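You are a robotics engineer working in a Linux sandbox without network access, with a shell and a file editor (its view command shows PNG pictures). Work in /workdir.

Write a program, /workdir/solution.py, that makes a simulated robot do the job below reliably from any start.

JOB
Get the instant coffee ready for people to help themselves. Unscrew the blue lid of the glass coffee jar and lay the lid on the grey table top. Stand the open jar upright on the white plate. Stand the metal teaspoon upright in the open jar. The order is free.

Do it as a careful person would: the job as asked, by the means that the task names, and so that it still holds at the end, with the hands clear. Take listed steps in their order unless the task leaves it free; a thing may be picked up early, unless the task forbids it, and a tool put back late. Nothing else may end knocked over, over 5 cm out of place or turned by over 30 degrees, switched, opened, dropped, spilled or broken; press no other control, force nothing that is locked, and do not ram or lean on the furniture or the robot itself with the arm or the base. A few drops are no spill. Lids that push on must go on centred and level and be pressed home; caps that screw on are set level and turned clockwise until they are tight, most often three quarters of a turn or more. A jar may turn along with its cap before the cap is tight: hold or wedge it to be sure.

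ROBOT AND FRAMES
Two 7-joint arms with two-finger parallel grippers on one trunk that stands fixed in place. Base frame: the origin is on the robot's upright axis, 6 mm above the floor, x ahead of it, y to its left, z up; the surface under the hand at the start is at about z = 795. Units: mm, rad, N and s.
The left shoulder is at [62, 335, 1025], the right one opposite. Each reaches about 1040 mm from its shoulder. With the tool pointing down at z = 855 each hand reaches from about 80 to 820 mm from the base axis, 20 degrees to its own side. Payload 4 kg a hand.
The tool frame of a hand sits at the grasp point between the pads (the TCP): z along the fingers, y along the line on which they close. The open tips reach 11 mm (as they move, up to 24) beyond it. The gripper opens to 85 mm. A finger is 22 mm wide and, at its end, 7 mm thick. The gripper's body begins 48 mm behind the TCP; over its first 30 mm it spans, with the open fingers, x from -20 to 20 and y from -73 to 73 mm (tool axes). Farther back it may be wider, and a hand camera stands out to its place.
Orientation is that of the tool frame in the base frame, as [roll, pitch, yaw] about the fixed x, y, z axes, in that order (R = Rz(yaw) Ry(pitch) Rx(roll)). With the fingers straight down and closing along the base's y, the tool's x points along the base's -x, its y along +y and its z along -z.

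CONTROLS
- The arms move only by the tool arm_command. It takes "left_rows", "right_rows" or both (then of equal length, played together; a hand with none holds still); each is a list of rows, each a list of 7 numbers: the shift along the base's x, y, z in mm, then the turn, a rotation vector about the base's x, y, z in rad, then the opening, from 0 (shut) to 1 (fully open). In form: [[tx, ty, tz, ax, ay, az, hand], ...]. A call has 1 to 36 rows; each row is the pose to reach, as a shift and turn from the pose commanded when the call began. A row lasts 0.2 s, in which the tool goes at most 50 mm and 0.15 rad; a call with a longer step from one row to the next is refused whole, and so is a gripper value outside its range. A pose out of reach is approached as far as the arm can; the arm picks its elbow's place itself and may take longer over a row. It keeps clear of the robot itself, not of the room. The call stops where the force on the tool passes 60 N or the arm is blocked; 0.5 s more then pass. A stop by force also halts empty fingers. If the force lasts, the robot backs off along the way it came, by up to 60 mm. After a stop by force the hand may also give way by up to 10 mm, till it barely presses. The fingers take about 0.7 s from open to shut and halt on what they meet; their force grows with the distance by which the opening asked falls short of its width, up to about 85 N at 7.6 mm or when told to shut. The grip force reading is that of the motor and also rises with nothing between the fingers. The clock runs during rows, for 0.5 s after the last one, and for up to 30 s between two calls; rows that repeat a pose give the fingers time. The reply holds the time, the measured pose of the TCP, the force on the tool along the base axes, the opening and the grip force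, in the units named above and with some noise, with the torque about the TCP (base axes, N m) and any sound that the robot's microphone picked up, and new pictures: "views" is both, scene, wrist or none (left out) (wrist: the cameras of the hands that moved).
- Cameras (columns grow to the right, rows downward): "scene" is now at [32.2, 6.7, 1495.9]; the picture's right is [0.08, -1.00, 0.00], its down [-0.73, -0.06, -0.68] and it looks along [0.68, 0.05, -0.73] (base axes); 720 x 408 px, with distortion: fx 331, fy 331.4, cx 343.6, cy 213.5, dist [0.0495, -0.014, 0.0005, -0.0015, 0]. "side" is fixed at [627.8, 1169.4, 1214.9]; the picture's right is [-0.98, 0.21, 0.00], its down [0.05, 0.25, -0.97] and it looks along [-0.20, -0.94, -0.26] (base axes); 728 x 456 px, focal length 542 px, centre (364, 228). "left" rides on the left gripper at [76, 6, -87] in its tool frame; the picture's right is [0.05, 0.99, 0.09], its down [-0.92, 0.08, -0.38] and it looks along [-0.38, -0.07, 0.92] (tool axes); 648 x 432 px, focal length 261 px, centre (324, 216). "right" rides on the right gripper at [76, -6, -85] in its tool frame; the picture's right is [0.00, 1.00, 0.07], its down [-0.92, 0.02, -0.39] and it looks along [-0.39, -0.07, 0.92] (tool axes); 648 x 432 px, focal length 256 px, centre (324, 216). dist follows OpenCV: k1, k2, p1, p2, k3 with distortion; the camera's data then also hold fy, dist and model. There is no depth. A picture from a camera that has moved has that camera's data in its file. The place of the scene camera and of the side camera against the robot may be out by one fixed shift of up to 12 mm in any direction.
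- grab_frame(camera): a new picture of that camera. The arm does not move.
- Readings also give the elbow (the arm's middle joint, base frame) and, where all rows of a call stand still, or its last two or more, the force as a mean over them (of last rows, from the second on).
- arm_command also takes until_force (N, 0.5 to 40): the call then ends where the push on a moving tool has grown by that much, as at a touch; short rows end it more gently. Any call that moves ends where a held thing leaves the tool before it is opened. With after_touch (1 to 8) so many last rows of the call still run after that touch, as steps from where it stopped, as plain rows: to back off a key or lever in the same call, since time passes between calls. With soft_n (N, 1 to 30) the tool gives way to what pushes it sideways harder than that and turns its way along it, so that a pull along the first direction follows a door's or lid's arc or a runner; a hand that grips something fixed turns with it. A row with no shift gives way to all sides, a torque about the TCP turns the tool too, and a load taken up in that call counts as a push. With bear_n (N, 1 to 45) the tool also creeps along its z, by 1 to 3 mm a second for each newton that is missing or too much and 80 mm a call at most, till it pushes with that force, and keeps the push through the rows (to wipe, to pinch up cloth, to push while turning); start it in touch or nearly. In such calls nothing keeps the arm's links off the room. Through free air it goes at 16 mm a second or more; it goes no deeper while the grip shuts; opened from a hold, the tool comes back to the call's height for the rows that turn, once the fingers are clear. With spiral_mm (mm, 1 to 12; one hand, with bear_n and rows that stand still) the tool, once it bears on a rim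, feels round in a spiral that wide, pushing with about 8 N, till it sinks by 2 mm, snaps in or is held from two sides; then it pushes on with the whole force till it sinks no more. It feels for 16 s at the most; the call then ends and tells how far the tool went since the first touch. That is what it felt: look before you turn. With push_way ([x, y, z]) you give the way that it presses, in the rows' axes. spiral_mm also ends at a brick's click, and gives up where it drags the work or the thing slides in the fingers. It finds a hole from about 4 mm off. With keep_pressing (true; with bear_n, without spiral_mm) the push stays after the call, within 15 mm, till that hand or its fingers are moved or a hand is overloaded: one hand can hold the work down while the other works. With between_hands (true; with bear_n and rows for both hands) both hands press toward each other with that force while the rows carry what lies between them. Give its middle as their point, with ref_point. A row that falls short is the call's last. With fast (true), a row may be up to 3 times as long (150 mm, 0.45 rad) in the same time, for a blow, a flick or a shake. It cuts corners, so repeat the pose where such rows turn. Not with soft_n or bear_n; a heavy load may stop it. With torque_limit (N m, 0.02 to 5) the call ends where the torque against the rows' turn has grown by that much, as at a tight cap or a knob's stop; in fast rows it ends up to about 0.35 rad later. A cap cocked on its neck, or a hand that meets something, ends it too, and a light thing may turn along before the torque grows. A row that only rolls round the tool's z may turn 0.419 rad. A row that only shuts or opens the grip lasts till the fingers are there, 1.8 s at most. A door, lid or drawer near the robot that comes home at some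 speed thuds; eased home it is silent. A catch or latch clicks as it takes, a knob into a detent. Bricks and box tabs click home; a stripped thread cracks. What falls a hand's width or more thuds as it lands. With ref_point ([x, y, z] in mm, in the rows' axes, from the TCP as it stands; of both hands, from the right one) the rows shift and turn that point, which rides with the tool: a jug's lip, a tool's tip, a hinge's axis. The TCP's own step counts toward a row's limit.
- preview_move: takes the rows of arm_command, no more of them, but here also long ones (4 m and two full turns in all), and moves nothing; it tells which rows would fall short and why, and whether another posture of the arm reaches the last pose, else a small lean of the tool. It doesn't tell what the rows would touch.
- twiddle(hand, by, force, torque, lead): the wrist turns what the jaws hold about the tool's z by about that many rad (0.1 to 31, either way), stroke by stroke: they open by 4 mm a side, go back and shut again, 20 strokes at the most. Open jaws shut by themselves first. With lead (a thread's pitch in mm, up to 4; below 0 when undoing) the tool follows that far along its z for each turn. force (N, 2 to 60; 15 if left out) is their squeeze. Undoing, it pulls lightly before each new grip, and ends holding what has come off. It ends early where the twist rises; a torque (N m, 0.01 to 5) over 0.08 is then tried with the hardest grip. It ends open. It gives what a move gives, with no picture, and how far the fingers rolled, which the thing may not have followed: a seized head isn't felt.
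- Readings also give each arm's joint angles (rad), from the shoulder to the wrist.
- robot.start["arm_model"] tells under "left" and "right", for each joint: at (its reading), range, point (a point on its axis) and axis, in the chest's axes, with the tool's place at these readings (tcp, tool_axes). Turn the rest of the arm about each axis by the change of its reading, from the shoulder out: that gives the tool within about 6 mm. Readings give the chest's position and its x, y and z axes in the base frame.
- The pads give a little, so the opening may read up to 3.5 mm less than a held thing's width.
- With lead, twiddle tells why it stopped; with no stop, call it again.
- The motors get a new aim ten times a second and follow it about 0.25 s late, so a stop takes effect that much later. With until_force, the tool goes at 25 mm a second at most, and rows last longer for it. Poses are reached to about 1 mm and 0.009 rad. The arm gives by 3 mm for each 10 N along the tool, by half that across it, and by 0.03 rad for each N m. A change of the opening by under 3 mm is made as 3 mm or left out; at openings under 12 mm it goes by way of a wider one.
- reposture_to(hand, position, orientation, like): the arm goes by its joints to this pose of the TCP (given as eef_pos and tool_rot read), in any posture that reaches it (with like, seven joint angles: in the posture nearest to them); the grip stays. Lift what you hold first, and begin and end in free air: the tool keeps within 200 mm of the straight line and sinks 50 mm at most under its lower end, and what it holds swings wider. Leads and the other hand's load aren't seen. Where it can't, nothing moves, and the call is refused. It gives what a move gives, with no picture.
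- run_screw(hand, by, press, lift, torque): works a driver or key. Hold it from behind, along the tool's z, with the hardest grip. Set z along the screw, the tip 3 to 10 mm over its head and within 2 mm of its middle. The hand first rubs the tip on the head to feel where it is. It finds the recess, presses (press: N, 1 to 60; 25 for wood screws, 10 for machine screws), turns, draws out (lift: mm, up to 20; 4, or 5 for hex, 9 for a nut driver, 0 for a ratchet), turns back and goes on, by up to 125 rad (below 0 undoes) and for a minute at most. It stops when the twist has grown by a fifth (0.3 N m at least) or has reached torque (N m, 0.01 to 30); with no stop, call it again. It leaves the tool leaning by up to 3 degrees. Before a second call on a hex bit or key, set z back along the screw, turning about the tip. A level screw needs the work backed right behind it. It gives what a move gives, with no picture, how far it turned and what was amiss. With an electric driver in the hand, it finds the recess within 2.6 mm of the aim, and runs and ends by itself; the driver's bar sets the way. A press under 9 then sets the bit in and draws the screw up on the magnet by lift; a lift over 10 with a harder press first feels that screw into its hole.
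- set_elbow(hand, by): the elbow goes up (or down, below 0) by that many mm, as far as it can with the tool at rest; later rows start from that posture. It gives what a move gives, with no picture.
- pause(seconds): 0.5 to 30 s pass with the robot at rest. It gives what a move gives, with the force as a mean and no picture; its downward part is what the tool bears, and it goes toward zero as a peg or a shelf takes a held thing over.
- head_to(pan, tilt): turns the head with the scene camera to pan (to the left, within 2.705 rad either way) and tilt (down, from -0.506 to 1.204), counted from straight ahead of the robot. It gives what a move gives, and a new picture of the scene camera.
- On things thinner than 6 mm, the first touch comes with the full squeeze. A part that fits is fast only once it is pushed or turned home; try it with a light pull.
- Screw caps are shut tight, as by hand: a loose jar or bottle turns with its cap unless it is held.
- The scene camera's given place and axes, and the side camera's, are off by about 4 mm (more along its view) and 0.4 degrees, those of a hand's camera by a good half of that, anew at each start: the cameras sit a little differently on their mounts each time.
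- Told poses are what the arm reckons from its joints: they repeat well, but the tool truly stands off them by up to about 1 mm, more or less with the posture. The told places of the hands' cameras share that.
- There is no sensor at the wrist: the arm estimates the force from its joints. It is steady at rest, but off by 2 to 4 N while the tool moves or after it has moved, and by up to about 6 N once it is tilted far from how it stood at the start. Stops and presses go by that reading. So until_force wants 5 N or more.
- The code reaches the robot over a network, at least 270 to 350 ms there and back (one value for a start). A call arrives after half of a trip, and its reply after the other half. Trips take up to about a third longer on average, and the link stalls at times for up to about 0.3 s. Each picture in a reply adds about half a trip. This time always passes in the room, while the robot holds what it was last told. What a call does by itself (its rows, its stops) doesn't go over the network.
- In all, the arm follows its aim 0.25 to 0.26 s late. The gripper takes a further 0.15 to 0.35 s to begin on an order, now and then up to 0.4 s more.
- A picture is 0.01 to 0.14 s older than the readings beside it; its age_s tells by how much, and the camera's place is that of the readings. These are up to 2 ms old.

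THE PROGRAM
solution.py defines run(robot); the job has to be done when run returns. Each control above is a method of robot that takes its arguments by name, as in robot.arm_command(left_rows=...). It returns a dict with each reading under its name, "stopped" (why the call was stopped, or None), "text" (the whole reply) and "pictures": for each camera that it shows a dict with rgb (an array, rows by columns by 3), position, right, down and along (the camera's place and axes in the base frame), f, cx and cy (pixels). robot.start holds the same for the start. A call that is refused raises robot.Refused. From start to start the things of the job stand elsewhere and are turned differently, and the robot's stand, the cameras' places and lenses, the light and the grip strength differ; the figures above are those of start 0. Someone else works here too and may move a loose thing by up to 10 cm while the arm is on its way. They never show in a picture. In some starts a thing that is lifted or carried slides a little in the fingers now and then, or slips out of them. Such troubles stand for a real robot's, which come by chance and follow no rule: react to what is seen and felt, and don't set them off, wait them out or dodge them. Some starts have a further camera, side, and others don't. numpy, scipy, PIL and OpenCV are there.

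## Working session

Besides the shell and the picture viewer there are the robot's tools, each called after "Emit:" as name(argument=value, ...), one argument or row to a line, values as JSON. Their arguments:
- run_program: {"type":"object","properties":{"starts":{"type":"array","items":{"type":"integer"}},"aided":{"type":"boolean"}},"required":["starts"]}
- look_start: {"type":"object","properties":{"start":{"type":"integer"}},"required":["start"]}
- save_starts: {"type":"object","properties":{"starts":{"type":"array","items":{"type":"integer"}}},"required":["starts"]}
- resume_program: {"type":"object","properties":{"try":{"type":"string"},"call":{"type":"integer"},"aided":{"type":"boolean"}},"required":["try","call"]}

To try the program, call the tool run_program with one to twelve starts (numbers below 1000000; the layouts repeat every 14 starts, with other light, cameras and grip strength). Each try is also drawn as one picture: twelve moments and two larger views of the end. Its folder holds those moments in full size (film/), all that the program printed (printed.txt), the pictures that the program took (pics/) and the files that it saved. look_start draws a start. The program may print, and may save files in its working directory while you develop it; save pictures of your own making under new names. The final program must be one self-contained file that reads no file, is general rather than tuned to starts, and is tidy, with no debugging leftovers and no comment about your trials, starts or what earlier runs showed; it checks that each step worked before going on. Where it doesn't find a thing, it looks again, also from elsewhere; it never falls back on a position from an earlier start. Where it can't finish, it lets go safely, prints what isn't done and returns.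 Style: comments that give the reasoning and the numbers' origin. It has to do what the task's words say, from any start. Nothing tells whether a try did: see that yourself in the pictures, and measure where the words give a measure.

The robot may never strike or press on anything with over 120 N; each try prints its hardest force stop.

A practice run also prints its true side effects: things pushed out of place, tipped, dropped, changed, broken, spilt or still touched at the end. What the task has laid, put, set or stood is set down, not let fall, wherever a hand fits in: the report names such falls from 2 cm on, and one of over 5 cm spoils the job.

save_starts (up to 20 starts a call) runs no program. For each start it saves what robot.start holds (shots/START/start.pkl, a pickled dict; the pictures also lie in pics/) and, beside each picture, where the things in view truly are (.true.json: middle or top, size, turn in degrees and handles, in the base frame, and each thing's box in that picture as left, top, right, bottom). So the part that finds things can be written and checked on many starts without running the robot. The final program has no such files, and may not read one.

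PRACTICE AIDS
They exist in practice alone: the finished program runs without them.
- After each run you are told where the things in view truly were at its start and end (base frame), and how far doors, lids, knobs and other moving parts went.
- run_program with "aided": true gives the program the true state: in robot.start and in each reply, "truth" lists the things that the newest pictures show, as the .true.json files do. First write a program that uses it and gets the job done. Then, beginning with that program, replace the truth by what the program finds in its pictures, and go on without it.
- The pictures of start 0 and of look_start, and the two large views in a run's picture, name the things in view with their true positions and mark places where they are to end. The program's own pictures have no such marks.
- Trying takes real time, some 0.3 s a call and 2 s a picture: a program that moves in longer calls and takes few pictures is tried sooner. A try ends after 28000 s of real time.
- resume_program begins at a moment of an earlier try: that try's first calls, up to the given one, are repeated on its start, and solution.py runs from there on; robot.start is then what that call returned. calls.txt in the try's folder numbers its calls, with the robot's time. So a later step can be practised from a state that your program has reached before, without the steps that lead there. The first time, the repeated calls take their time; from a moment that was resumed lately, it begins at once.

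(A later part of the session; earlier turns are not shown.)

```bash
cd /workdir && wc -l src/*.py dev/*.py && cat src/p1_geometry.py
```

```text
  213 src/p1_geometry.py
  343 src/p2_vision.py
  199 src/p3_motion.py
  669 src/p4_job.py
   23 dev/cam.py
   20 dev/e1.py
   12 dev/e2.py
    9 dev/e3.py
   27 dev/e4.py
   20 dev/e5.py
   28 dev/e6.py
   19 dev/e7.py
   13 dev/e8.py
   69 dev/fake.py
   90 dev/lib0.py
    1 dev/model0.py
   20 dev/off.py
    7 dev/t1.py
    8 dev/t2.py
   15 dev/t3.py
   49 dev/wrap.py
 1854 total
"""Open the coffee jar, lay its lid on the table, stand it on the plate and stand the spoon in it.

The program works in rounds: it surveys the table, does the first step that is still missing and
surveys again. A thing that was moved or has slipped away is thus simply found anew.

  Jar:   one hand holds it by its waist from the side, the other unscrews the lid from above and
         lays it on bare table top; then the first hand carries the jar low over to the plate.
  Spoon: it is shorter than the jar is deep, so it can be set down in there only by fingers that
         point along it. One hand picks it off the table and offers the handle to the other.

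Lengths are in mm, forces in N, angles in rad. A pose is a 4 x 4 matrix in the base frame.
"""
import functools
import itertools
import warnings

import cv2
import numpy as np
from scipy import ndimage
from scipy.spatial import cKDTree
from scipy.spatial.transform import Rotation

warnings.filterwarnings("ignore", category=RuntimeWarning)  # NaN stands for "not seen" throughout

# Sizes of the things, as measured on them. Fits and grips allow for a few percent either way.
JAR_PROFILE = ((36, 2), (39, 20), (40, 90), (40, 112))  # (radius, height) of the filled part
JAR_RADIUS, JAR_HEIGHT, JAR_FLOOR, NECK_RADIUS = 40, 163, 7, 31
WAIST_HEIGHT, WAIST_WIDTH = 65, 75
LID_RADIUS, LID_HEIGHT, LID_SEAT = 32.5, 26, 141  # seat: the lid's lower edge over the jar's foot
PLATE_RADIUS, PLATE_HEIGHT, PLATE_FLOOR, PLATE_WELL = 100, 20, 5, 60
MUG_RADIUS, MUG_HEIGHT, MUG_HANDLE = 39, 95, 38
TABLE_DEPTH, TABLE_WIDTH = 560, 1160
TABLE_GUESS = 795  # the top's height as the task gives it; the survey measures it
SPOON_LENGTH = 140
SPOON_SHAPE = np.array([  # from the handle's end: distance, half width, height over the table
    (0, 2.5, 2), (5, 4.8, 3), (50, 3.9, 8), (85, 2.2, 13), (94, 3.5, 11), (100, 9.5, 11),
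    (107, 13, 11), (116, 14.5, 11), (126, 13, 11), (134, 9, 11), (140, 2, 11)])

UP = np.array([0.0, 0.0, 1.0])
SIDE = {"left": 1, "right": -1}
OTHER = {"left": "right", "right": "left"}
FULL_OPENING = 85


# ---------------------------------------------------------------------------------------------
# Geometry and the robot's body
# ---------------------------------------------------------------------------------------------

def unit(vector):
    return np.asarray(vector, float) / np.linalg.norm(vector, axis=-1, keepdims=True)


def heading(angle):
    return np.array([np.cos(angle), np.sin(angle), 0.0])


def bearing(vector):
    return np.arctan2(vector[1], vector[0])


def wrap(angle):
    return (angle + np.pi) % (2 * np.pi) - np.pi


def apart(a, b):
    """Distance as seen from above."""
    return np.linalg.norm(np.asarray(a)[..., :2] - np.asarray(b)[..., :2], axis=-1)


def make_pose(position, z, x):
    """The pose with this z axis whose x axis comes nearest to the one given."""
    z = unit(z)
    x = unit(x - z * np.dot(x, z))
    pose = np.eye(4)
    pose[:3] = np.column_stack([x, np.cross(z, x), z, position])
    return pose


def shift(vector):
    pose = np.eye(4)
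    pose[:3, 3] = vector
    return pose


def turn(vector, centre=(0, 0, 0)):
    """A turn by a rotation vector about a point."""
    pose = np.eye(4)
    pose[:3, :3] = cv2.Rodrigues(np.asarray(vector, float))[0]
    pose[:3, 3] = centre - pose[:3, :3] @ centre
    return pose


def turn_between(start, end):
    return Rotation.from_matrix(end[:3, :3] @ start[:3, :3].T).as_rotvec()


def placed(pose, points):
    return np.asarray(points) @ pose[:3, :3].T + pose[:3, 3]


def grid(xs, ys, zs=0.0):
    """All combinations of the coordinates, as an array (x, y[, z], 3)."""
    points = np.stack(np.meshgrid(xs, ys, zs, indexing="ij"), -1).astype(float)
    return points if np.ndim(zs) else points[:, :, 0]


def rings(profile, count=12):
    """Points round the z axis for each (radius, height)."""
    angles = np.arange(count) * 2 * np.pi / count
    return np.array([(r * np.cos(a), r * np.sin(a), z) for r, z in profile for a in angles])


def tube(start, end, radius):
    """Points on a cylinder, close enough together to measure clearances by them."""
    axis = end - start
    heights = np.linspace(0, np.linalg.norm(axis), 8)
    across = np.eye(3)[np.argmin(np.abs(axis))]
    return placed(make_pose(start, axis, across), rings([(radius, z) for z in heights], 8))


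def tip_reach(opening):
    """How far the tips stand beyond the TCP: on their 57 mm links, 11 mm open and 24 mm shut."""
    return np.sqrt(57 ** 2 - (opening / 2 - 5) ** 2) - 32.5


@functools.cache
def hand_parts(opening):
    """The hand as convex clouds of points in its tool frame, the two fingers first."""
    span, tip, inner = np.linspace, tip_reach(opening), opening / 2
    finger = grid([-11, 11], [inner, inner + 14], span(tip - 40, tip, 3)).reshape(-1, 3)
    links = np.vstack([grid([-20, 20], [inner, inner + 22], tip - 42),
                       grid([-20, 20], [inner / 2 + 5, max(inner + 32, 50)], -55),
                       grid([-20, 20], [10, 66], -85)]).reshape(-1, 3)
    camera = grid(span(63, 98, 3), [-13, 13], span(-115, -80, 3))
    vision_module = grid(span(33, 80, 3), span(-45, 45, 4), [-165, -130])
    plug = grid([-56, -32], [-14, 14], span(-120, -80, 3))
    palm = grid([-20, 20], span(-38, 38, 3), [-78, -48])
    body = rings([(38, -78), (38, -115)] + [(46, z) for z in span(-150, -350, 6)])
    mirror = (1, -1, 1)
    parts = [finger, finger * mirror, links, links * mirror, palm, plug, body, camera, vision_module]
    return [part.reshape(-1, 3) for part in parts]


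class Arm:
    """Kinematics of one arm. Its joint axes run z, y, z, y, z, y, z when all read zero."""

    def __init__(self, start, hand):
        model = start["arm_model"][hand]
        chest = shift(start["chest position"])
        chest[:3, :3] = np.transpose(start["chest axes"])
        self.readings = np.array(model["at"])
        self.points = placed(chest, model["point"])
        self.axes = unit(model["axis"] @ chest[:3, :3].T)
        self.tool = chest @ make_pose(model["tcp"], model["tool_axes"][2], model["tool_axes"][0])
        # Near the end of a joint's range, rows make the arm swing its elbow about.
        self.low, self.high = (np.array(model["range"]) + (0.18, -0.18)).T
        self.low[3] = 0.35  # nor can it follow rows with a straight elbow

        joints, self.zero_tool = self.chain(np.zeros(7))
        self.signs = np.sign([axis[1 if i % 2 else 2] for i, (_, axis) in enumerate(joints)])
        heights = [joints[i][0][2] for i in (1, 3, 5)] + [self.zero_tool[2, 3]]
        self.shoulder = np.append(joints[0][0][:2], heights[0])
        self.upper, self.fore, self.hand = np.diff(heights)

    def chain(self, angles):
        """Each joint's point and axis, and the tool's pose."""
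        motion, joints = np.eye(4), []
        for point, axis, change in zip(self.points, self.axes, angles - self.readings):
            joints.append((placed(motion, point), motion[:3, :3] @ axis))
            motion = motion @ turn(axis * change, point)
        return joints, motion @ self.tool

    def solve(self, pose, coming_from=None):
        """Joint angles that reach the pose with the elbow on top, or None. Of the wrist's two ways
        to bend, rows keep the one that the arm comes from; else the less twisted is tried first."""
        if pose is None:
            return None
        wrist = pose[:3, 3] - self.hand * pose[:3, 2] - self.shoulder
        cosine = (wrist @ wrist - self.upper ** 2 - self.fore ** 2) / (2 * self.upper * self.fore)
        if abs(cosine) > 1:
            return None
        swing, bend = bearing(wrist), np.arccos(cosine)
        lean = np.arccos(unit(wrist)[2]) - np.arctan2(self.fore * np.sin(bend), self.upper + self.fore * cosine)
        forearm = turn((0, 0, swing)) @ turn((0, lean + bend, 0))
        rest = forearm[:3, :3].T @ pose[:3, :3] @ self.zero_tool[:3, :3].T
        if rest[2, 2] > np.cos(0.3):  # with a straight wrist, small moves need large turns
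            return None
        sign = 1 if rest[0, 2] >= 0 else -1
        for flip in (sign, -sign) if coming_from is None else (np.sign(coming_from[5] * self.signs[5]),):
            angles = self.signs * np.array([
                swing, lean, 0, bend, bearing(flip * rest[:, 2]), flip * np.arccos(rest[2, 2]),
                np.arctan2(flip * rest[2, 1], -flip * rest[2, 0])])
            if np.all((self.low < angles) & (angles < self.high)):
                return angles
        return None

    def follow(self, poses, angles=None):
        """The postures in which rows take the arm through the poses, or None if they cannot."""
        postures = []
        for pose in poses:
            before, angles = angles, self.solve(pose, angles)
            if angles is None or before is not None and np.abs(angles - before).max() > 1.5:
                return None
            postures.append(angles)
        return postures

    def parts(self, angles, on_tool):
        """What rides on the tool, the forearm and the upper arm, as clouds in the base frame."""
        joints, tool = self.chain(angles)
        elbow, wrist = joints[3][0], joints[5][0]
        beyond = 45 * unit(wrist - elbow)  # the joints' housings stand out past their axes
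        return ([placed(tool, part) for part in on_tool]
                + [tube(elbow - beyond, wrist + beyond, 52), tube(self.shoulder, elbow, 62)])
```

```bash
cd /workdir && cat src/p2_vision.py
```

```text
# ---------------------------------------------------------------------------------------------
# Seeing. There is no depth, so each finder proposes places in space and asks the pictures.
# ---------------------------------------------------------------------------------------------

AREA = grid(np.arange(170, 1000, 2.0), np.arange(-740, 740, 2.0))  # all that the arms reach


def around(place):
    """The cells of AREA where a thing last seen at this place can be: it may be moved by 100 mm."""
    return apart(AREA, place) < 125


class View:
    """A picture with its camera. Its colour maps are NaN where a screen hides the room."""

    def __init__(self, picture, screens=(), correction=0.0):
        self.origin = np.array(picture["position"]) + correction
        self.axes = np.array([picture[name] for name in ("right", "down", "along")])
        self.focal = np.array([picture["f"], picture.get("fy", picture["f"])])
        self.centre = np.array([picture["cx"], picture["cy"]]) - 0.5
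        self.distortion = picture.get("dist")

        rgb = cv2.GaussianBlur(picture["rgb"].astype(np.float32), (0, 0), 0.6) + 8  # 8 calms the blacks
        rgb[self.covered(screens, rgb.shape[:2])] = np.nan
        # Table, floor and paper fill most of any picture and are all but neutral, so dividing
        # by the medians takes out both colour cast and exposure.
        rgb /= np.nanmedian(rgb / rgb.mean(-1, keepdims=True), axis=(0, 1)) * np.nanmedian(rgb)
        red, green, blue = np.moveaxis(rgb, -1, 0)
        self.light, self.grey = np.log(rgb), np.log(rgb.mean(-1))
        self.blue = np.clip(8 * (0.88 - np.maximum(red, green) / blue), 0, 1)
        self.green = np.clip(8 * (0.88 - np.maximum(red, blue) / green), 0, 1)
        dark = np.clip(5 * (0.75 - rgb.mean(-1)), 0, 1)
        self.coffee_or_label = np.maximum(dark, self.blue) * (1 - self.green)

    def covered(self, screens, shape):
        """The pixels behind convex clouds of points, with a margin of 5."""
        mask = np.zeros(shape, np.uint8)
        for screen in screens:
            pixels = self.project(screen)
            pixels = pixels[np.isfinite(pixels[:, 0])].astype(np.int32)
            if len(pixels) > 2:
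                cv2.fillConvexPoly(mask, cv2.convexHull(pixels), 1)
        return cv2.dilate(mask, np.ones((11, 11))) > 0

    def hide(self, screens):
        """Blank tall things out of the grey map, in which flat things are looked for."""
        self.grey[self.covered(screens, self.grey.shape)] = np.nan

    def project(self, points):
        """Pixel coordinates; NaN for points that are not well in front of the lens."""
        local = (points - self.origin) @ self.axes.T
        xy = local[..., :2] / np.where(local[..., 2:] > 10, local[..., 2:], np.nan)
        if self.distortion is not None:
            # The polynomial holds only inside the picture; its skew terms stay under a pixel.
            k1, k2 = self.distortion[:2]
            square = np.minimum((xy * xy).sum(-1, keepdims=True), 3)
            xy = xy * (1 + square * (k1 + square * k2))
        return (xy * self.focal + self.centre).astype(np.float32)

    def at(self, image, points, nudge=0.0):
        """What one of the colour maps shows at points in space, optionally some pixels aside."""
        pixels = np.nan_to_num(self.project(points) + np.float32(nudge), nan=-9)
        values = cv2.remap(image, pixels.reshape(len(pixels), -1, 2), None, cv2.INTER_LINEAR,
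                           borderValue=(np.nan,) * 3)
        return values.reshape(pixels.shape[:-1] + image.shape[2:])


def search(score, start, spans, step):
    """The point within the spans (x, y, z) that scores best, coarsely and then finely."""
    best, spans = np.array(start, float), np.array(spans, float)
    for _ in range(2):
        points = best + grid(*(np.arange(-s, s + step / 2, step) for s in spans)).reshape(-1, 3)
        scores = np.nan_to_num(score(points))
        best, spans, step = points[np.argmax(scores)], np.minimum(spans, step), step / 4
    return best, scores.max()


def camera_error(pictures_and_tools):
    """By how much a hand's camera is off its told place (tool axes), from its own open fingers.

    The jar leaves the fingers 5 mm a side, and the told place alone may be out by nearly that.
    """
    steps = np.linspace(0, 1, 8)[:, None]
    edges = (((10, 43.5, 10), (10, 48, 10), (0.6, 0, 0.6)),  # a pad's outline: from, to, outward
             ((7, 42.5, 11), (-7, 42.5, 11), (0, -0.9, 0)),
             ((-11, 42.5, 6), (-11, 42.5, -12), (0, -0.9, 0)))
    finger = np.vstack([np.hstack([a + steps * np.subtract(b, a), np.tile(out, (8, 1))]) for a, b, out in edges])
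    outline, outward = np.hsplit(np.vstack([finger, finger * (1, -1, 1, 1, -1, 1)]), 2)
    views = [(View(picture), tool) for picture, tool in pictures_and_tools]

    def dark_on_light(errors):
        points = outline - errors[:, None]
        rises = [view.at(view.grey, placed(tool, points + outward))
                 - view.at(view.grey, placed(tool, points - outward)) for view, tool in views]
        return np.nanmean(rises, axis=(0, 2))

    error, contrast = search(dark_on_light, (0, 0, 0), (9, 9, 9), 1.0)
    return error if contrast > 0.25 else np.zeros(3)


def table_height(views, guess):
    """The height at which the print on the papers coincides in the pictures."""
    def agreement(height):
        layers = [view.at(view.grey, AREA[20:-40, 80:-80] + height * UP) for view in views]
        details = [np.nan_to_num(np.clip(cv2.GaussianBlur(a, (0, 0), 1) - cv2.GaussianBlur(a, (0, 0), 3), -.05, .05))
                   for a in layers]
        return sum(np.sum(a * b) for a, b in itertools.combinations(details, 2))

    rough = max(guess + np.arange(-40, 41, 4.0), key=agreement)
    return max(rough + np.arange(-3, 3.1, 0.5), key=agreement) - 2  # the sheets are 0 to 4 mm thick


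def fit_outline(views, colour, profile, foot, spans, step=2.0):
    """Move a round thing to where its outline lies on edges in the views; gives foot and score."""
    surface = rings(profile, 48)
    outlines = []
    for view in views:
        pixels = view.project(surface + foot)
        if not np.isfinite(pixels).all():
            continue
        corners = cv2.convexHull(pixels, returnPoints=False)[:, 0]
        corners = np.append(corners, corners[0])
        sides = np.diff(pixels[corners], axis=0)
        along = np.append(0, np.cumsum(np.linalg.norm(sides, axis=1)))
        marks = np.arange(0, along[-1] - 1, max(3, along[-1] / 120))
        points = np.column_stack([np.interp(marks, along, c) for c in surface[corners].T])
        normals = unit(sides[:, ::-1] * (1, -1))[np.searchsorted(along, marks, "right") - 1]
        # The two samples lie one search step apart, so that no edge falls between the trials.
        reach = max(1.2, 0.6 * step * view.focal[0] / np.linalg.norm(surface.mean(0) + foot - view.origin))
        outlines.append((view, np.atleast_3d(getattr(view, colour)), points, normals * reach))

    def edginess(feet):
        jumps = np.hstack([np.abs(view.at(image, feet[:, None] + points, normals)
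                                  - view.at(image, feet[:, None] + points, -normals)).max(-1)
                           for view, image, points, normals in outlines])
        return np.nansum(jumps / (jumps + 0.4), 1) / np.maximum(np.isfinite(jumps).sum(1), 40)

    return search(edginess, foot, spans, step) if outlines else (foot, 0.0)


def disc_mean(image, radius):
    kernel = cv2.getStructuringElement(cv2.MORPH_ELLIPSE, (2 * int(radius) + 1,) * 2).astype(np.float32)
    return cv2.filter2D(image, -1, kernel / kernel.sum())


def peaks(scores, count, gap):
    """Cells of the highest local maxima that lie at least the gap apart."""
    tops = np.argwhere((scores == ndimage.maximum_filter(scores, 2 * gap + 1)) & (scores > 0.02))
    return [tuple(cell) for cell in tops[np.argsort(-scores[tuple(tops.T)])[:count]]]


def columns(views, colour, where, base, heights, radius, vote=np.nanmin):
    """Likely feet, each with a score, of an upright thing of that colour and radius.

    By default a point in space counts only if every view that sees it shows the colour there,
    which leaves out whatever stands on the floor beyond the table.
    """
    points = AREA[::2, ::2] + base * UP
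    filled = np.zeros(points.shape[:2], np.float32)
    for height in heights:
        seen = np.array([view.at(getattr(view, colour), points + height * UP) for view in views])
        filled += np.where(np.isfinite(seen).sum(0) >= min(2, len(views)), vote(seen, 0), 0) / len(heights)
    scores = 4 / 3 * (disc_mean(filled, radius / 4) - disc_mean(filled, radius / 2))  # disc less ring
    return [(points[cell], scores[cell]) for cell in peaks(scores * where[::2, ::2], 4, 12)]


def find_lid(views, where, base):
    """The middle of the lid's lower edge, if that is at about the given height; else None."""
    profile = ((LID_RADIUS, 0), (LID_RADIUS - 1, LID_HEIGHT - 2), (LID_RADIUS - 3, LID_HEIGHT))
    leeway = 12 if len(views) > 1 else 0  # one view alone cannot tell height from size
    for foot, score in columns(views, "blue", where, base, [LID_HEIGHT / 2], LID_RADIUS):
        note("lid", foot, score)
        if score > 0.55:
            return fit_outline(views, "blue", profile, foot, (12, 12, leeway))[0]
    return None


def find_jar(views, where, base):
    """The jar's foot, or None. Open or shut, it is a column of dark coffee and blue label."""
    fits = []
    for foot, filled in columns(views, "coffee_or_label", where, base, (20, 45, 70, 95), JAR_RADIUS):
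        foot, _ = fit_outline(views, "light", JAR_PROFILE, foot, (36, 36, 0), 3.0)
        fits.append(fit_outline(views, "light", JAR_PROFILE, foot, (4, 4, 0), 1.0) + (filled,))
    note("jar", fits[:2])
    foot, edges, _ = max(fits, key=lambda fit: fit[1] ** 2 * fit[2], default=(None, 0, 0))
    return foot if edges > 0.15 else None


def find_mug(views, where, table):
    """The green mug's pose, x toward its handle, or None."""
    profile = ((MUG_RADIUS, 2), (MUG_RADIUS, MUG_HEIGHT))
    handle = grid(MUG_RADIUS + np.arange(10, MUG_HANDLE, 6), [0], np.arange(20, 85, 8)).reshape(-1, 3)
    # From above only its white inside shows, so here the views need not all agree.
    for foot, score in columns(views, "green", where, table, (5, 20, 35), MUG_RADIUS, np.nanmean):
        note("mug", foot, score)
        if score > 0.1:
            foot, _ = fit_outline(views, "light", profile, foot, (36, 36, 0), 3.0)
            poses = [shift(foot) @ turn(angle * UP) for angle in np.radians(np.arange(0, 360, 10))]
            points = np.array([placed(pose, handle) for pose in poses])
            return poses[np.argmax(np.nansum(np.nanmin([view.at(view.green, points) for view in views], 0), 1))]
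    return None


def edge_field(view, points):
    """Edges on a level grid of points, as complex numbers that turn twice as fast as the edge's
    normal. Light on dark and dark on light then count alike, print and grain cancel out, and any
    edge that stands well out of the grain has the same weight."""
    light = view.at(view.grey, points)
    slope = cv2.Sobel(light, -1, 0, 1, scale=1 / 8) + 1j * cv2.Sobel(light, -1, 1, 0, scale=1 / 8)
    grain = max(0.015, 3 * np.nanquantile(np.abs(slope), 0.4))  # most of any picture is plain
    return slope ** 2 / (np.abs(slope) ** 2 + grain ** 2)


def along_outline(field, outline):
    """For each cell: how well the edges follow a closed outline (in cells) centred there, and
    which share of that outline is in sight."""
    sides = np.roll(outline, -1, axis=0) - outline
    normals = sides[:, 1] - 1j * sides[:, 0]
    half = int(np.abs(outline).max()) + 2
    cells = tuple(np.round(outline + sides / 2 + half).astype(int).T)
    pattern, weight = np.zeros((2 * half + 1,) * 2, np.complex64), np.zeros((2 * half + 1,) * 2, np.float32)
    np.add.at(pattern, cells, normals ** 2 / np.abs(normals))
    np.add.at(weight, cells, np.abs(normals))

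    def correlate(image, kernel):
        return cv2.filter2D(np.nan_to_num(image).astype(np.float32), -1, kernel / weight.sum(),
                            borderType=cv2.BORDER_CONSTANT)

    return (correlate(field.real, pattern.real) + correlate(field.imag, pattern.imag),
            correlate(np.isfinite(field), weight))


def find_plate(views, where, table):
    """The plate's foot, or None. It may look as grey as the table, but its rim always shows."""
    fields = [edge_field(view, AREA + (table + PLATE_HEIGHT) * UP) for view in views]
    best = np.zeros(AREA.shape[:2])
    for radius in PLATE_RADIUS + np.arange(-6, 7, 2):
        match, seen = np.sum([along_outline(field, rings([(radius / 2, 0)], 300)[:, :2]) for field in fields], 0)
        best = np.maximum(best, where * match / np.maximum(seen, 0.45 * np.sqrt(len(views))))
    note("plate", AREA.reshape(-1, 3)[np.argmax(best)], best.max())
    return AREA.reshape(-1, 3)[np.argmax(best)] + table * UP if best.max() > 0.5 else None


def flat_edges(views, table):
    """The edge field of what lies in the table's plane; all else falls elsewhere in each view."""
    fields = np.array([edge_field(view, AREA + (table + 1) * UP) for view in views])
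    return ndimage.gaussian_filter(np.nanmedian(fields.real, 0) + 1j * np.nanmedian(fields.imag, 0), 1)


def find_table_top(field, known_point):
    """For each cell of AREA, how far it lies inside the table's outline (below 0: outside)."""
    edge = np.abs(field) > 0.15
    places, directions = AREA[edge], field[edge]
    offsets = np.arange(-1300, 1300, 4)

    def two_sides(angle, width, counted):
        """Strength and middle of the best two long lines, that far apart, across a direction."""
        weights = counted * np.maximum(0, (directions * np.exp(-2j * angle)).real)
        lines = np.histogram(places @ heading(angle), len(offsets), (offsets[0] - 2, offsets[-1] + 2), weights=weights)[0]
        lines = ndimage.uniform_filter(lines, 3) - ndimage.median_filter(lines, 13)  # print is no line
        pairs = (np.roll(lines, width // 8) + np.roll(lines, -width // 8))
        pairs *= np.abs(offsets - known_point @ heading(angle)) < width / 2
        return pairs.max(), offsets[np.argmax(pairs)]

    def rectangle(angle):
        long_sides, ahead = two_sides(angle, TABLE_DEPTH, 1)
        between = np.abs(places @ heading(angle) - ahead) < TABLE_DEPTH / 2
        short_sides, aside = two_sides(angle + np.pi / 2, TABLE_WIDTH, between)
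        return long_sides + short_sides, angle, ahead, aside

    _, angle, ahead, aside = max(rectangle(angle) for angle in np.radians(np.arange(-25, 25, 0.25)))
    note("table", np.degrees(angle), ahead * heading(angle) + aside * heading(angle + np.pi / 2))
    return np.minimum(TABLE_DEPTH / 2 - np.abs(AREA @ heading(angle) - ahead),
                      TABLE_WIDTH / 2 - np.abs(AREA @ heading(angle + np.pi / 2) - aside))


def plain_room(field, on_table):
    """For each cell of AREA, the distance to the nearest edge of a sheet, print or thing."""
    marks, _ = ndimage.label(np.abs(field) > 0.17, np.ones((3, 3)))
    marked = (marks > 0) & (np.bincount(marks.ravel())[marks] > 40)  # smaller ones are scratches
    return 2 * ndimage.distance_transform_edt(np.pad(on_table & np.isfinite(field) & ~marked, 1))[1:-1, 1:-1]


def spoon_outline():
    """Points round the spoon and their outward normals. The spoon's frame has its origin on the
    table under its middle, x toward the bowl and z up."""
    along = np.concatenate([[0.1, 2], np.arange(5, 94, 5.0), np.arange(94, 137, 2.5), [138.5, 139.9]])
    half, height = (np.interp(along, SPOON_SHAPE[:, 0], SPOON_SHAPE[:, i]) for i in (1, 2))
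    side = np.column_stack([along - SPOON_LENGTH / 2, half, height])
    points = np.vstack([side, side[::-1] * (1, -1, 1)])
    return points, unit(np.cross(UP, np.roll(points, -1, 0) - np.roll(points, 1, 0)))


def fit_spoon(views, guess):
    """Refine a spoon's pose. The score is high where its outline parts glitter from plain ground."""
    outline, normals = spoon_outline()

    def pose(change):  # a unit moves the outline across itself by about 1 mm at most
        return guess @ shift((2 * change[0], change[1], 0)) @ turn(UP * change[2] / 60)

    def edginess(changes):
        poses = np.array([pose(change) for change in changes])
        turns = poses[:, :3, :3].transpose(0, 2, 1)
        points, outward = outline @ turns + poses[:, None, :3, 3], normals @ turns
        scores = []
        for view in views:
            reach = max(1.0, 1.1 * np.linalg.norm(guess[:3, 3] - view.origin) / view.focal[0])
            jumps = np.abs(np.diff([view.at(view.grey, points + n * reach * outward) for n in (-1, 1, 3)], axis=0))
            scores.append(np.subtract(*jumps / (jumps + 0.3)))
        return np.nansum(np.hstack(scores), 1) / np.maximum(np.isfinite(np.hstack(scores)).sum(1), 60)

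    change, score = search(edginess, (0, 0, 0), (6, 6, 6), 1.5)
    return pose(change), score


def find_spoons(views, where, table):
    """Likely poses of the lying spoon with their scores, the best first.

    It mirrors the room, so it has no colour of its own, only sharp contrasts inside its outline.
    """
    greys = [view.at(view.grey, AREA + (table + 8) * UP) for view in views]
    neighbours = list(itertools.product((-1, 0, 1), repeat=2))
    contrasts = [np.ptp([np.roll(grey, step, (0, 1)) for step in neighbours], axis=0) for grey in greys]
    glitter = np.nan_to_num(np.clip(2.5 * np.nanmedian(contrasts, 0) - 0.2, 0, 1), nan=0.15).astype(np.float32)

    angles = np.radians(np.arange(0, 360, 6))
    matches = []
    for angle in angles:
        cells = np.round(placed(turn(angle * UP), spoon_outline()[0])[:, 1::-1] / 2 + 45).astype(np.int32)
        distance = ndimage.distance_transform_edt(cv2.fillPoly(np.ones((91, 91), np.uint8), [cells], 0))
        inside, outside = distance == 0, (distance > 2.5) & (distance < 8)
        matches.append(cv2.filter2D(glitter, -1, inside / inside.sum() - 1.3 * outside / outside.sum()))

    found = []
    for cell in peaks(np.max(matches, 0) * where, 8, 20):
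        angle = angles[np.argmax([match[cell] for match in matches])]
        guesses = [shift(AREA[cell] + table * UP) @ turn((angle + flip) * UP) for flip in (0, np.pi)]
        found.append(max((fit_spoon(views, guess) for guess in guesses), key=lambda fit: fit[1]))
    found.sort(key=lambda fit: -fit[1])
    note("spoons", [(pose[:2, 3], np.degrees(bearing(pose[:, 0])), score) for pose, score in found[:3]])
    return found
```

```bash
cd /workdir && cat src/p3_motion.py
```

```text
# ---------------------------------------------------------------------------------------------
# Moving
# ---------------------------------------------------------------------------------------------

TOUCH_FORCE = 6  # just over the 2 to 4 N by which the force reading drifts in motion
SHAPES = {  # points on each thing, in its own frame
    "jar": rings([(JAR_RADIUS, z) for z in (0, 40, 80, 125)] + [(LID_RADIUS, LID_SEAT + LID_HEIGHT)]),
    "lid": rings([(LID_RADIUS, 0), (LID_RADIUS, LID_HEIGHT)]),
    "mug": rings([(MUG_RADIUS, 0), (MUG_RADIUS, MUG_HEIGHT)]),
    "spoon": np.array([(x - SPOON_LENGTH / 2, side * y, z) for x, y, z in SPOON_SHAPE for side in (-1, 1)]),
}
GRIP_WIDTHS = {"jar": (69, 83.5), "lid": (57, 70), "spoon": (1.2, 14)}  # readings that mean "held"


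class Setback(Exception):
    """A step did not work out. The hands let go, and the table is surveyed anew."""


def between(start, end, count):
    """So many poses on the straight way from one pose to another, the last being the end."""
    move, spin = end[:3, 3] - start[:3, 3], turn_between(start, end)
    return [shift(move * t) @ turn(spin * t, start[:3, 3]) @ start for t in np.arange(1, count + 1) / count]


class Rig:
    """The robot with its last readings, what its hands hold and what they must keep clear of."""

    def __init__(self, robot):
        self.robot, self.state = robot, robot.start
        self.arms = {hand: Arm(robot.start, hand) for hand in SIDE}
        self.asked = {hand: self.width(hand) for hand in SIDE}
        self.camera_error = {hand: np.zeros(3) for hand in SIDE}
        self.loads = {}  # hand: (name of the thing, its pose in the tool frame)
        # Upright cylinders as (name, foot, radius, height). Until the first survey the jar
        # could stand anywhere on a top whose height is known only roughly.
        self.obstacles = [("table", TABLE_GUESS * UP, np.inf, JAR_HEIGHT + 50)]

    def call(self, control, **arguments):
        self.state = getattr(self.robot, control)(**arguments)
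        return self.state["stopped"]

    def tool(self, hand):
        pose = shift(self.state[hand + "_eef_pos"])
        pose[:3, :3] = Rotation.from_euler("xyz", self.state[hand + "_tool_rot"]).as_matrix()
        return pose

    def angles(self, hand):
        return np.array(self.state[hand + "_joint angles"])

    def width(self, hand):
        return self.state[hand + "_grip_width"]

    def held(self, hand):
        """The pose of what the hand holds."""
        return self.tool(hand) @ self.loads[hand][1]

    def holder(self, name):
        """The hand that holds the thing, or None. The fingers' opening tells if it has slipped out."""
        for hand, (load, _) in list(self.loads.items()):
            if not GRIP_WIDTHS[load][0] < self.width(hand) < GRIP_WIDTHS[load][1]:
                del self.loads[hand]
        return next((hand for hand, (load, _) in self.loads.items() if load == name), None)

    def parts(self, hand, angles=None, opening=None, loaded=False):
        """The arm as clouds of points, by default as it stands and without its load."""
        on_tool = hand_parts(round(self.width(hand) if opening is None else opening))
        if loaded and hand in self.loads:
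            on_tool = on_tool + [placed(self.loads[hand][1], SHAPES[self.loads[hand][0]])]
        return self.arms[hand].parts(self.angles(hand) if angles is None else angles, on_tool)

    def shoot(self, camera):
        """A new picture, the parts of the robot that may show in it, and the tool that it rides on."""
        picture = self.robot.grab_frame(camera=camera)["pictures"][camera]
        screens = [part for hand in SIDE for part in self.parts(hand)
                   if np.linalg.norm(part.mean(0) - picture["position"]) > 40]  # not its own housing
        return picture, screens, self.tool(camera) if camera in SIDE else np.eye(4)

    def look(self, camera, shot=None):
        picture, screens, tool = shot or self.shoot(camera)
        return View(picture, screens, tool[:3, :3] @ self.camera_error.get(camera, np.zeros(3)))

    def gap(self, points, ignore=()):
        """The least distance from the points to an obstacle."""
        return min([np.maximum(apart(points, foot) - radius, points[..., 2] - foot[2] - height).min()
                    for name, foot, radius, height in self.obstacles if name not in ignore], default=np.inf)

    def arm_gap(self, hand, postures, opening=None):
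        """The least distance from the arm in these postures to the other arm, loads included."""
        other = cKDTree(np.vstack(self.parts(OTHER[hand], loaded=True)))
        points = np.vstack([part for angles in postures for part in self.parts(hand, angles, opening, True)])
        return other.query(points, distance_upper_bound=150)[0].min()

    def feasible(self, hand, poses, opening, margin, ignore=("table",), coming_from=None):
        """The arm's postures in the poses, if it reaches them all and keeps the margin; else None."""
        postures = self.arms[hand].follow(poses, coming_from)
        if postures and all(self.gap(np.vstack(self.parts(hand, one, opening)), ignore) > margin for one in postures):
            return postures
        return None

    def strain(self, hand, poses, coming_from=None):
        """How near the poses take the joints to the ends of their ranges; inf if out of reach."""
        arm = self.arms[hand]
        postures = arm.follow(poses, coming_from)
        if postures is None:
            return np.inf
        return np.mean(((2 * np.array(postures) - arm.low - arm.high) / (arm.high - arm.low)) ** 4)

    def outward(self, hand, point):
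        return heading(bearing(point - self.arms[hand].shoulder))

    def leaning(self, hand, pose, most, pivot=None):
        """The pose, leant about the pivot toward the shoulder no more than its reach needs; or None."""
        pivot = pose[:3, 3] if pivot is None else pivot
        axis = np.cross(self.outward(hand, pivot), UP)
        options = (turn(axis * lean, pivot) @ pose for lean in np.arange(0, most + 1e-6, 0.025))
        return next((option for option in options if self.arms[hand].solve(option) is not None), None)

    def above(self, hand, pose, height):
        return None if pose is None else self.leaning(hand, shift(height * UP) @ pose, 0.5)

    def move(self, hand, poses, step=40.0, force=None):
        """Go through the poses in straight rows. With a force, tells whether a touch ended the move."""
        if any(pose is None for pose in poses):
            raise Setback("a move is out of reach")
        path = [self.tool(hand)]
        for pose in poses:
            rows = max(np.linalg.norm(pose[:3, 3] - path[-1][:3, 3]) / step,
                       np.linalg.norm(turn_between(path[-1], pose)) / 0.12, 1)
            path += between(path[-1], pose, int(np.ceil(rows)))
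        for first in range(1, len(path), 36):
            start, opening = self.tool(hand), min(self.asked[hand] / FULL_OPENING, 1)
            rows = [np.r_[pose[:3, 3] - start[:3, 3], turn_between(start, pose), opening].tolist()
                    for pose in path[first:first + 36]]
            stopped = self.call("arm_command", **{hand + "_rows": rows}, **({"until_force": force} if force else {}))
            if stopped and force and "force" in stopped:
                return True
            if stopped:
                raise Setback(stopped)
        if np.linalg.norm(self.tool(hand)[:3, 3] - path[-1][:3, 3]) > 8:
            raise Setback(f"the {hand} hand fell short of its aim")
        return False

    def feel(self, hand, way, force=TOUCH_FORCE):
        """Creep along a vector and tell whether the hand met something. At 2 mm a row, the stop's
        delay of 0.25 s adds under 10 N."""
        return self.move(hand, [shift(way) @ self.tool(hand)], 2.0, force)

    def grip(self, hand, opening):
        self.asked[hand] = opening
        self.call("arm_command", **{hand + "_rows": [[0.0] * 6 + [float(opening) / FULL_OPENING]] * 2})

    def take(self, hand, name, pose):
        """Shut the fingers on a thing at that pose, and check by their opening that they have it."""
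        self.grip(hand, 0)
        if not GRIP_WIDTHS[name][0] < self.width(hand) < GRIP_WIDTHS[name][1]:
            raise Setback(f"the {hand} hand missed the {name}")
        self.loads[hand] = (name, np.linalg.inv(self.tool(hand)) @ pose)

    def release(self, hand, opening=FULL_OPENING):
        self.grip(hand, opening)
        self.loads.pop(hand, None)

    def travel(self, hand, pose):
        """Go to a pose by the joints. Where something is in the way, the whole arm is raised about
        its shoulder at one end of the way or both, which is within reach from any posture."""
        arm, start = self.arms[hand], self.angles(hand)
        goal = None if pose is None else arm.solve(pose)
        if goal is None:
            raise Setback(f"the {hand} hand cannot reach its aim")

        def steps(a, b):
            return np.linspace(a, b, 2 + int(np.abs((b - a) * (12, 12, 8, 10, 4, 6, 3)).max()))[1:]

        def slack(postures):
            """By how much the arm keeps over 35 mm from things and 50 mm from the other arm."""
            return min(min(self.gap(np.vstack(self.parts(hand, angles, loaded=True))) for angles in postures) - 35,
                       self.arm_gap(hand, postures) - 50)

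        enough = min(0, slack([start, goal]) - 2)
        raised, best = -arm.signs * np.eye(7)[1], (-np.inf, None)
        for first, last in sorted(itertools.product((0, 0.15, 0.35, 0.6), repeat=2), key=sum):
            route = [start] + [start + first * raised] * (first > 0) + [goal + last * raised] * (last > 0) + [goal]
            best = max(best, (slack(np.vstack([steps(*leg) for leg in zip(route, route[1:])])), route),
                       key=lambda option: option[0])
            if best[0] >= enough:
                break
        if best[0] < min(enough, -20):
            raise Setback(f"the {hand} arm has no clear way")
        for angles in best[1][1:]:
            aim = arm.chain(angles)[1]
            try:
                stopped = self.call("reposture_to", hand=hand, position=aim[:3, 3].tolist(), like=angles.tolist(),
                                    orientation=Rotation.from_matrix(aim[:3, :3]).as_euler("xyz").tolist())
                if stopped:
                    raise Setback(stopped)
            except self.robot.Refused:  # it wants more room between the hands than rows do
                self.move(hand, [arm.chain(step)[1] for step in steps(self.angles(hand), angles)])
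```

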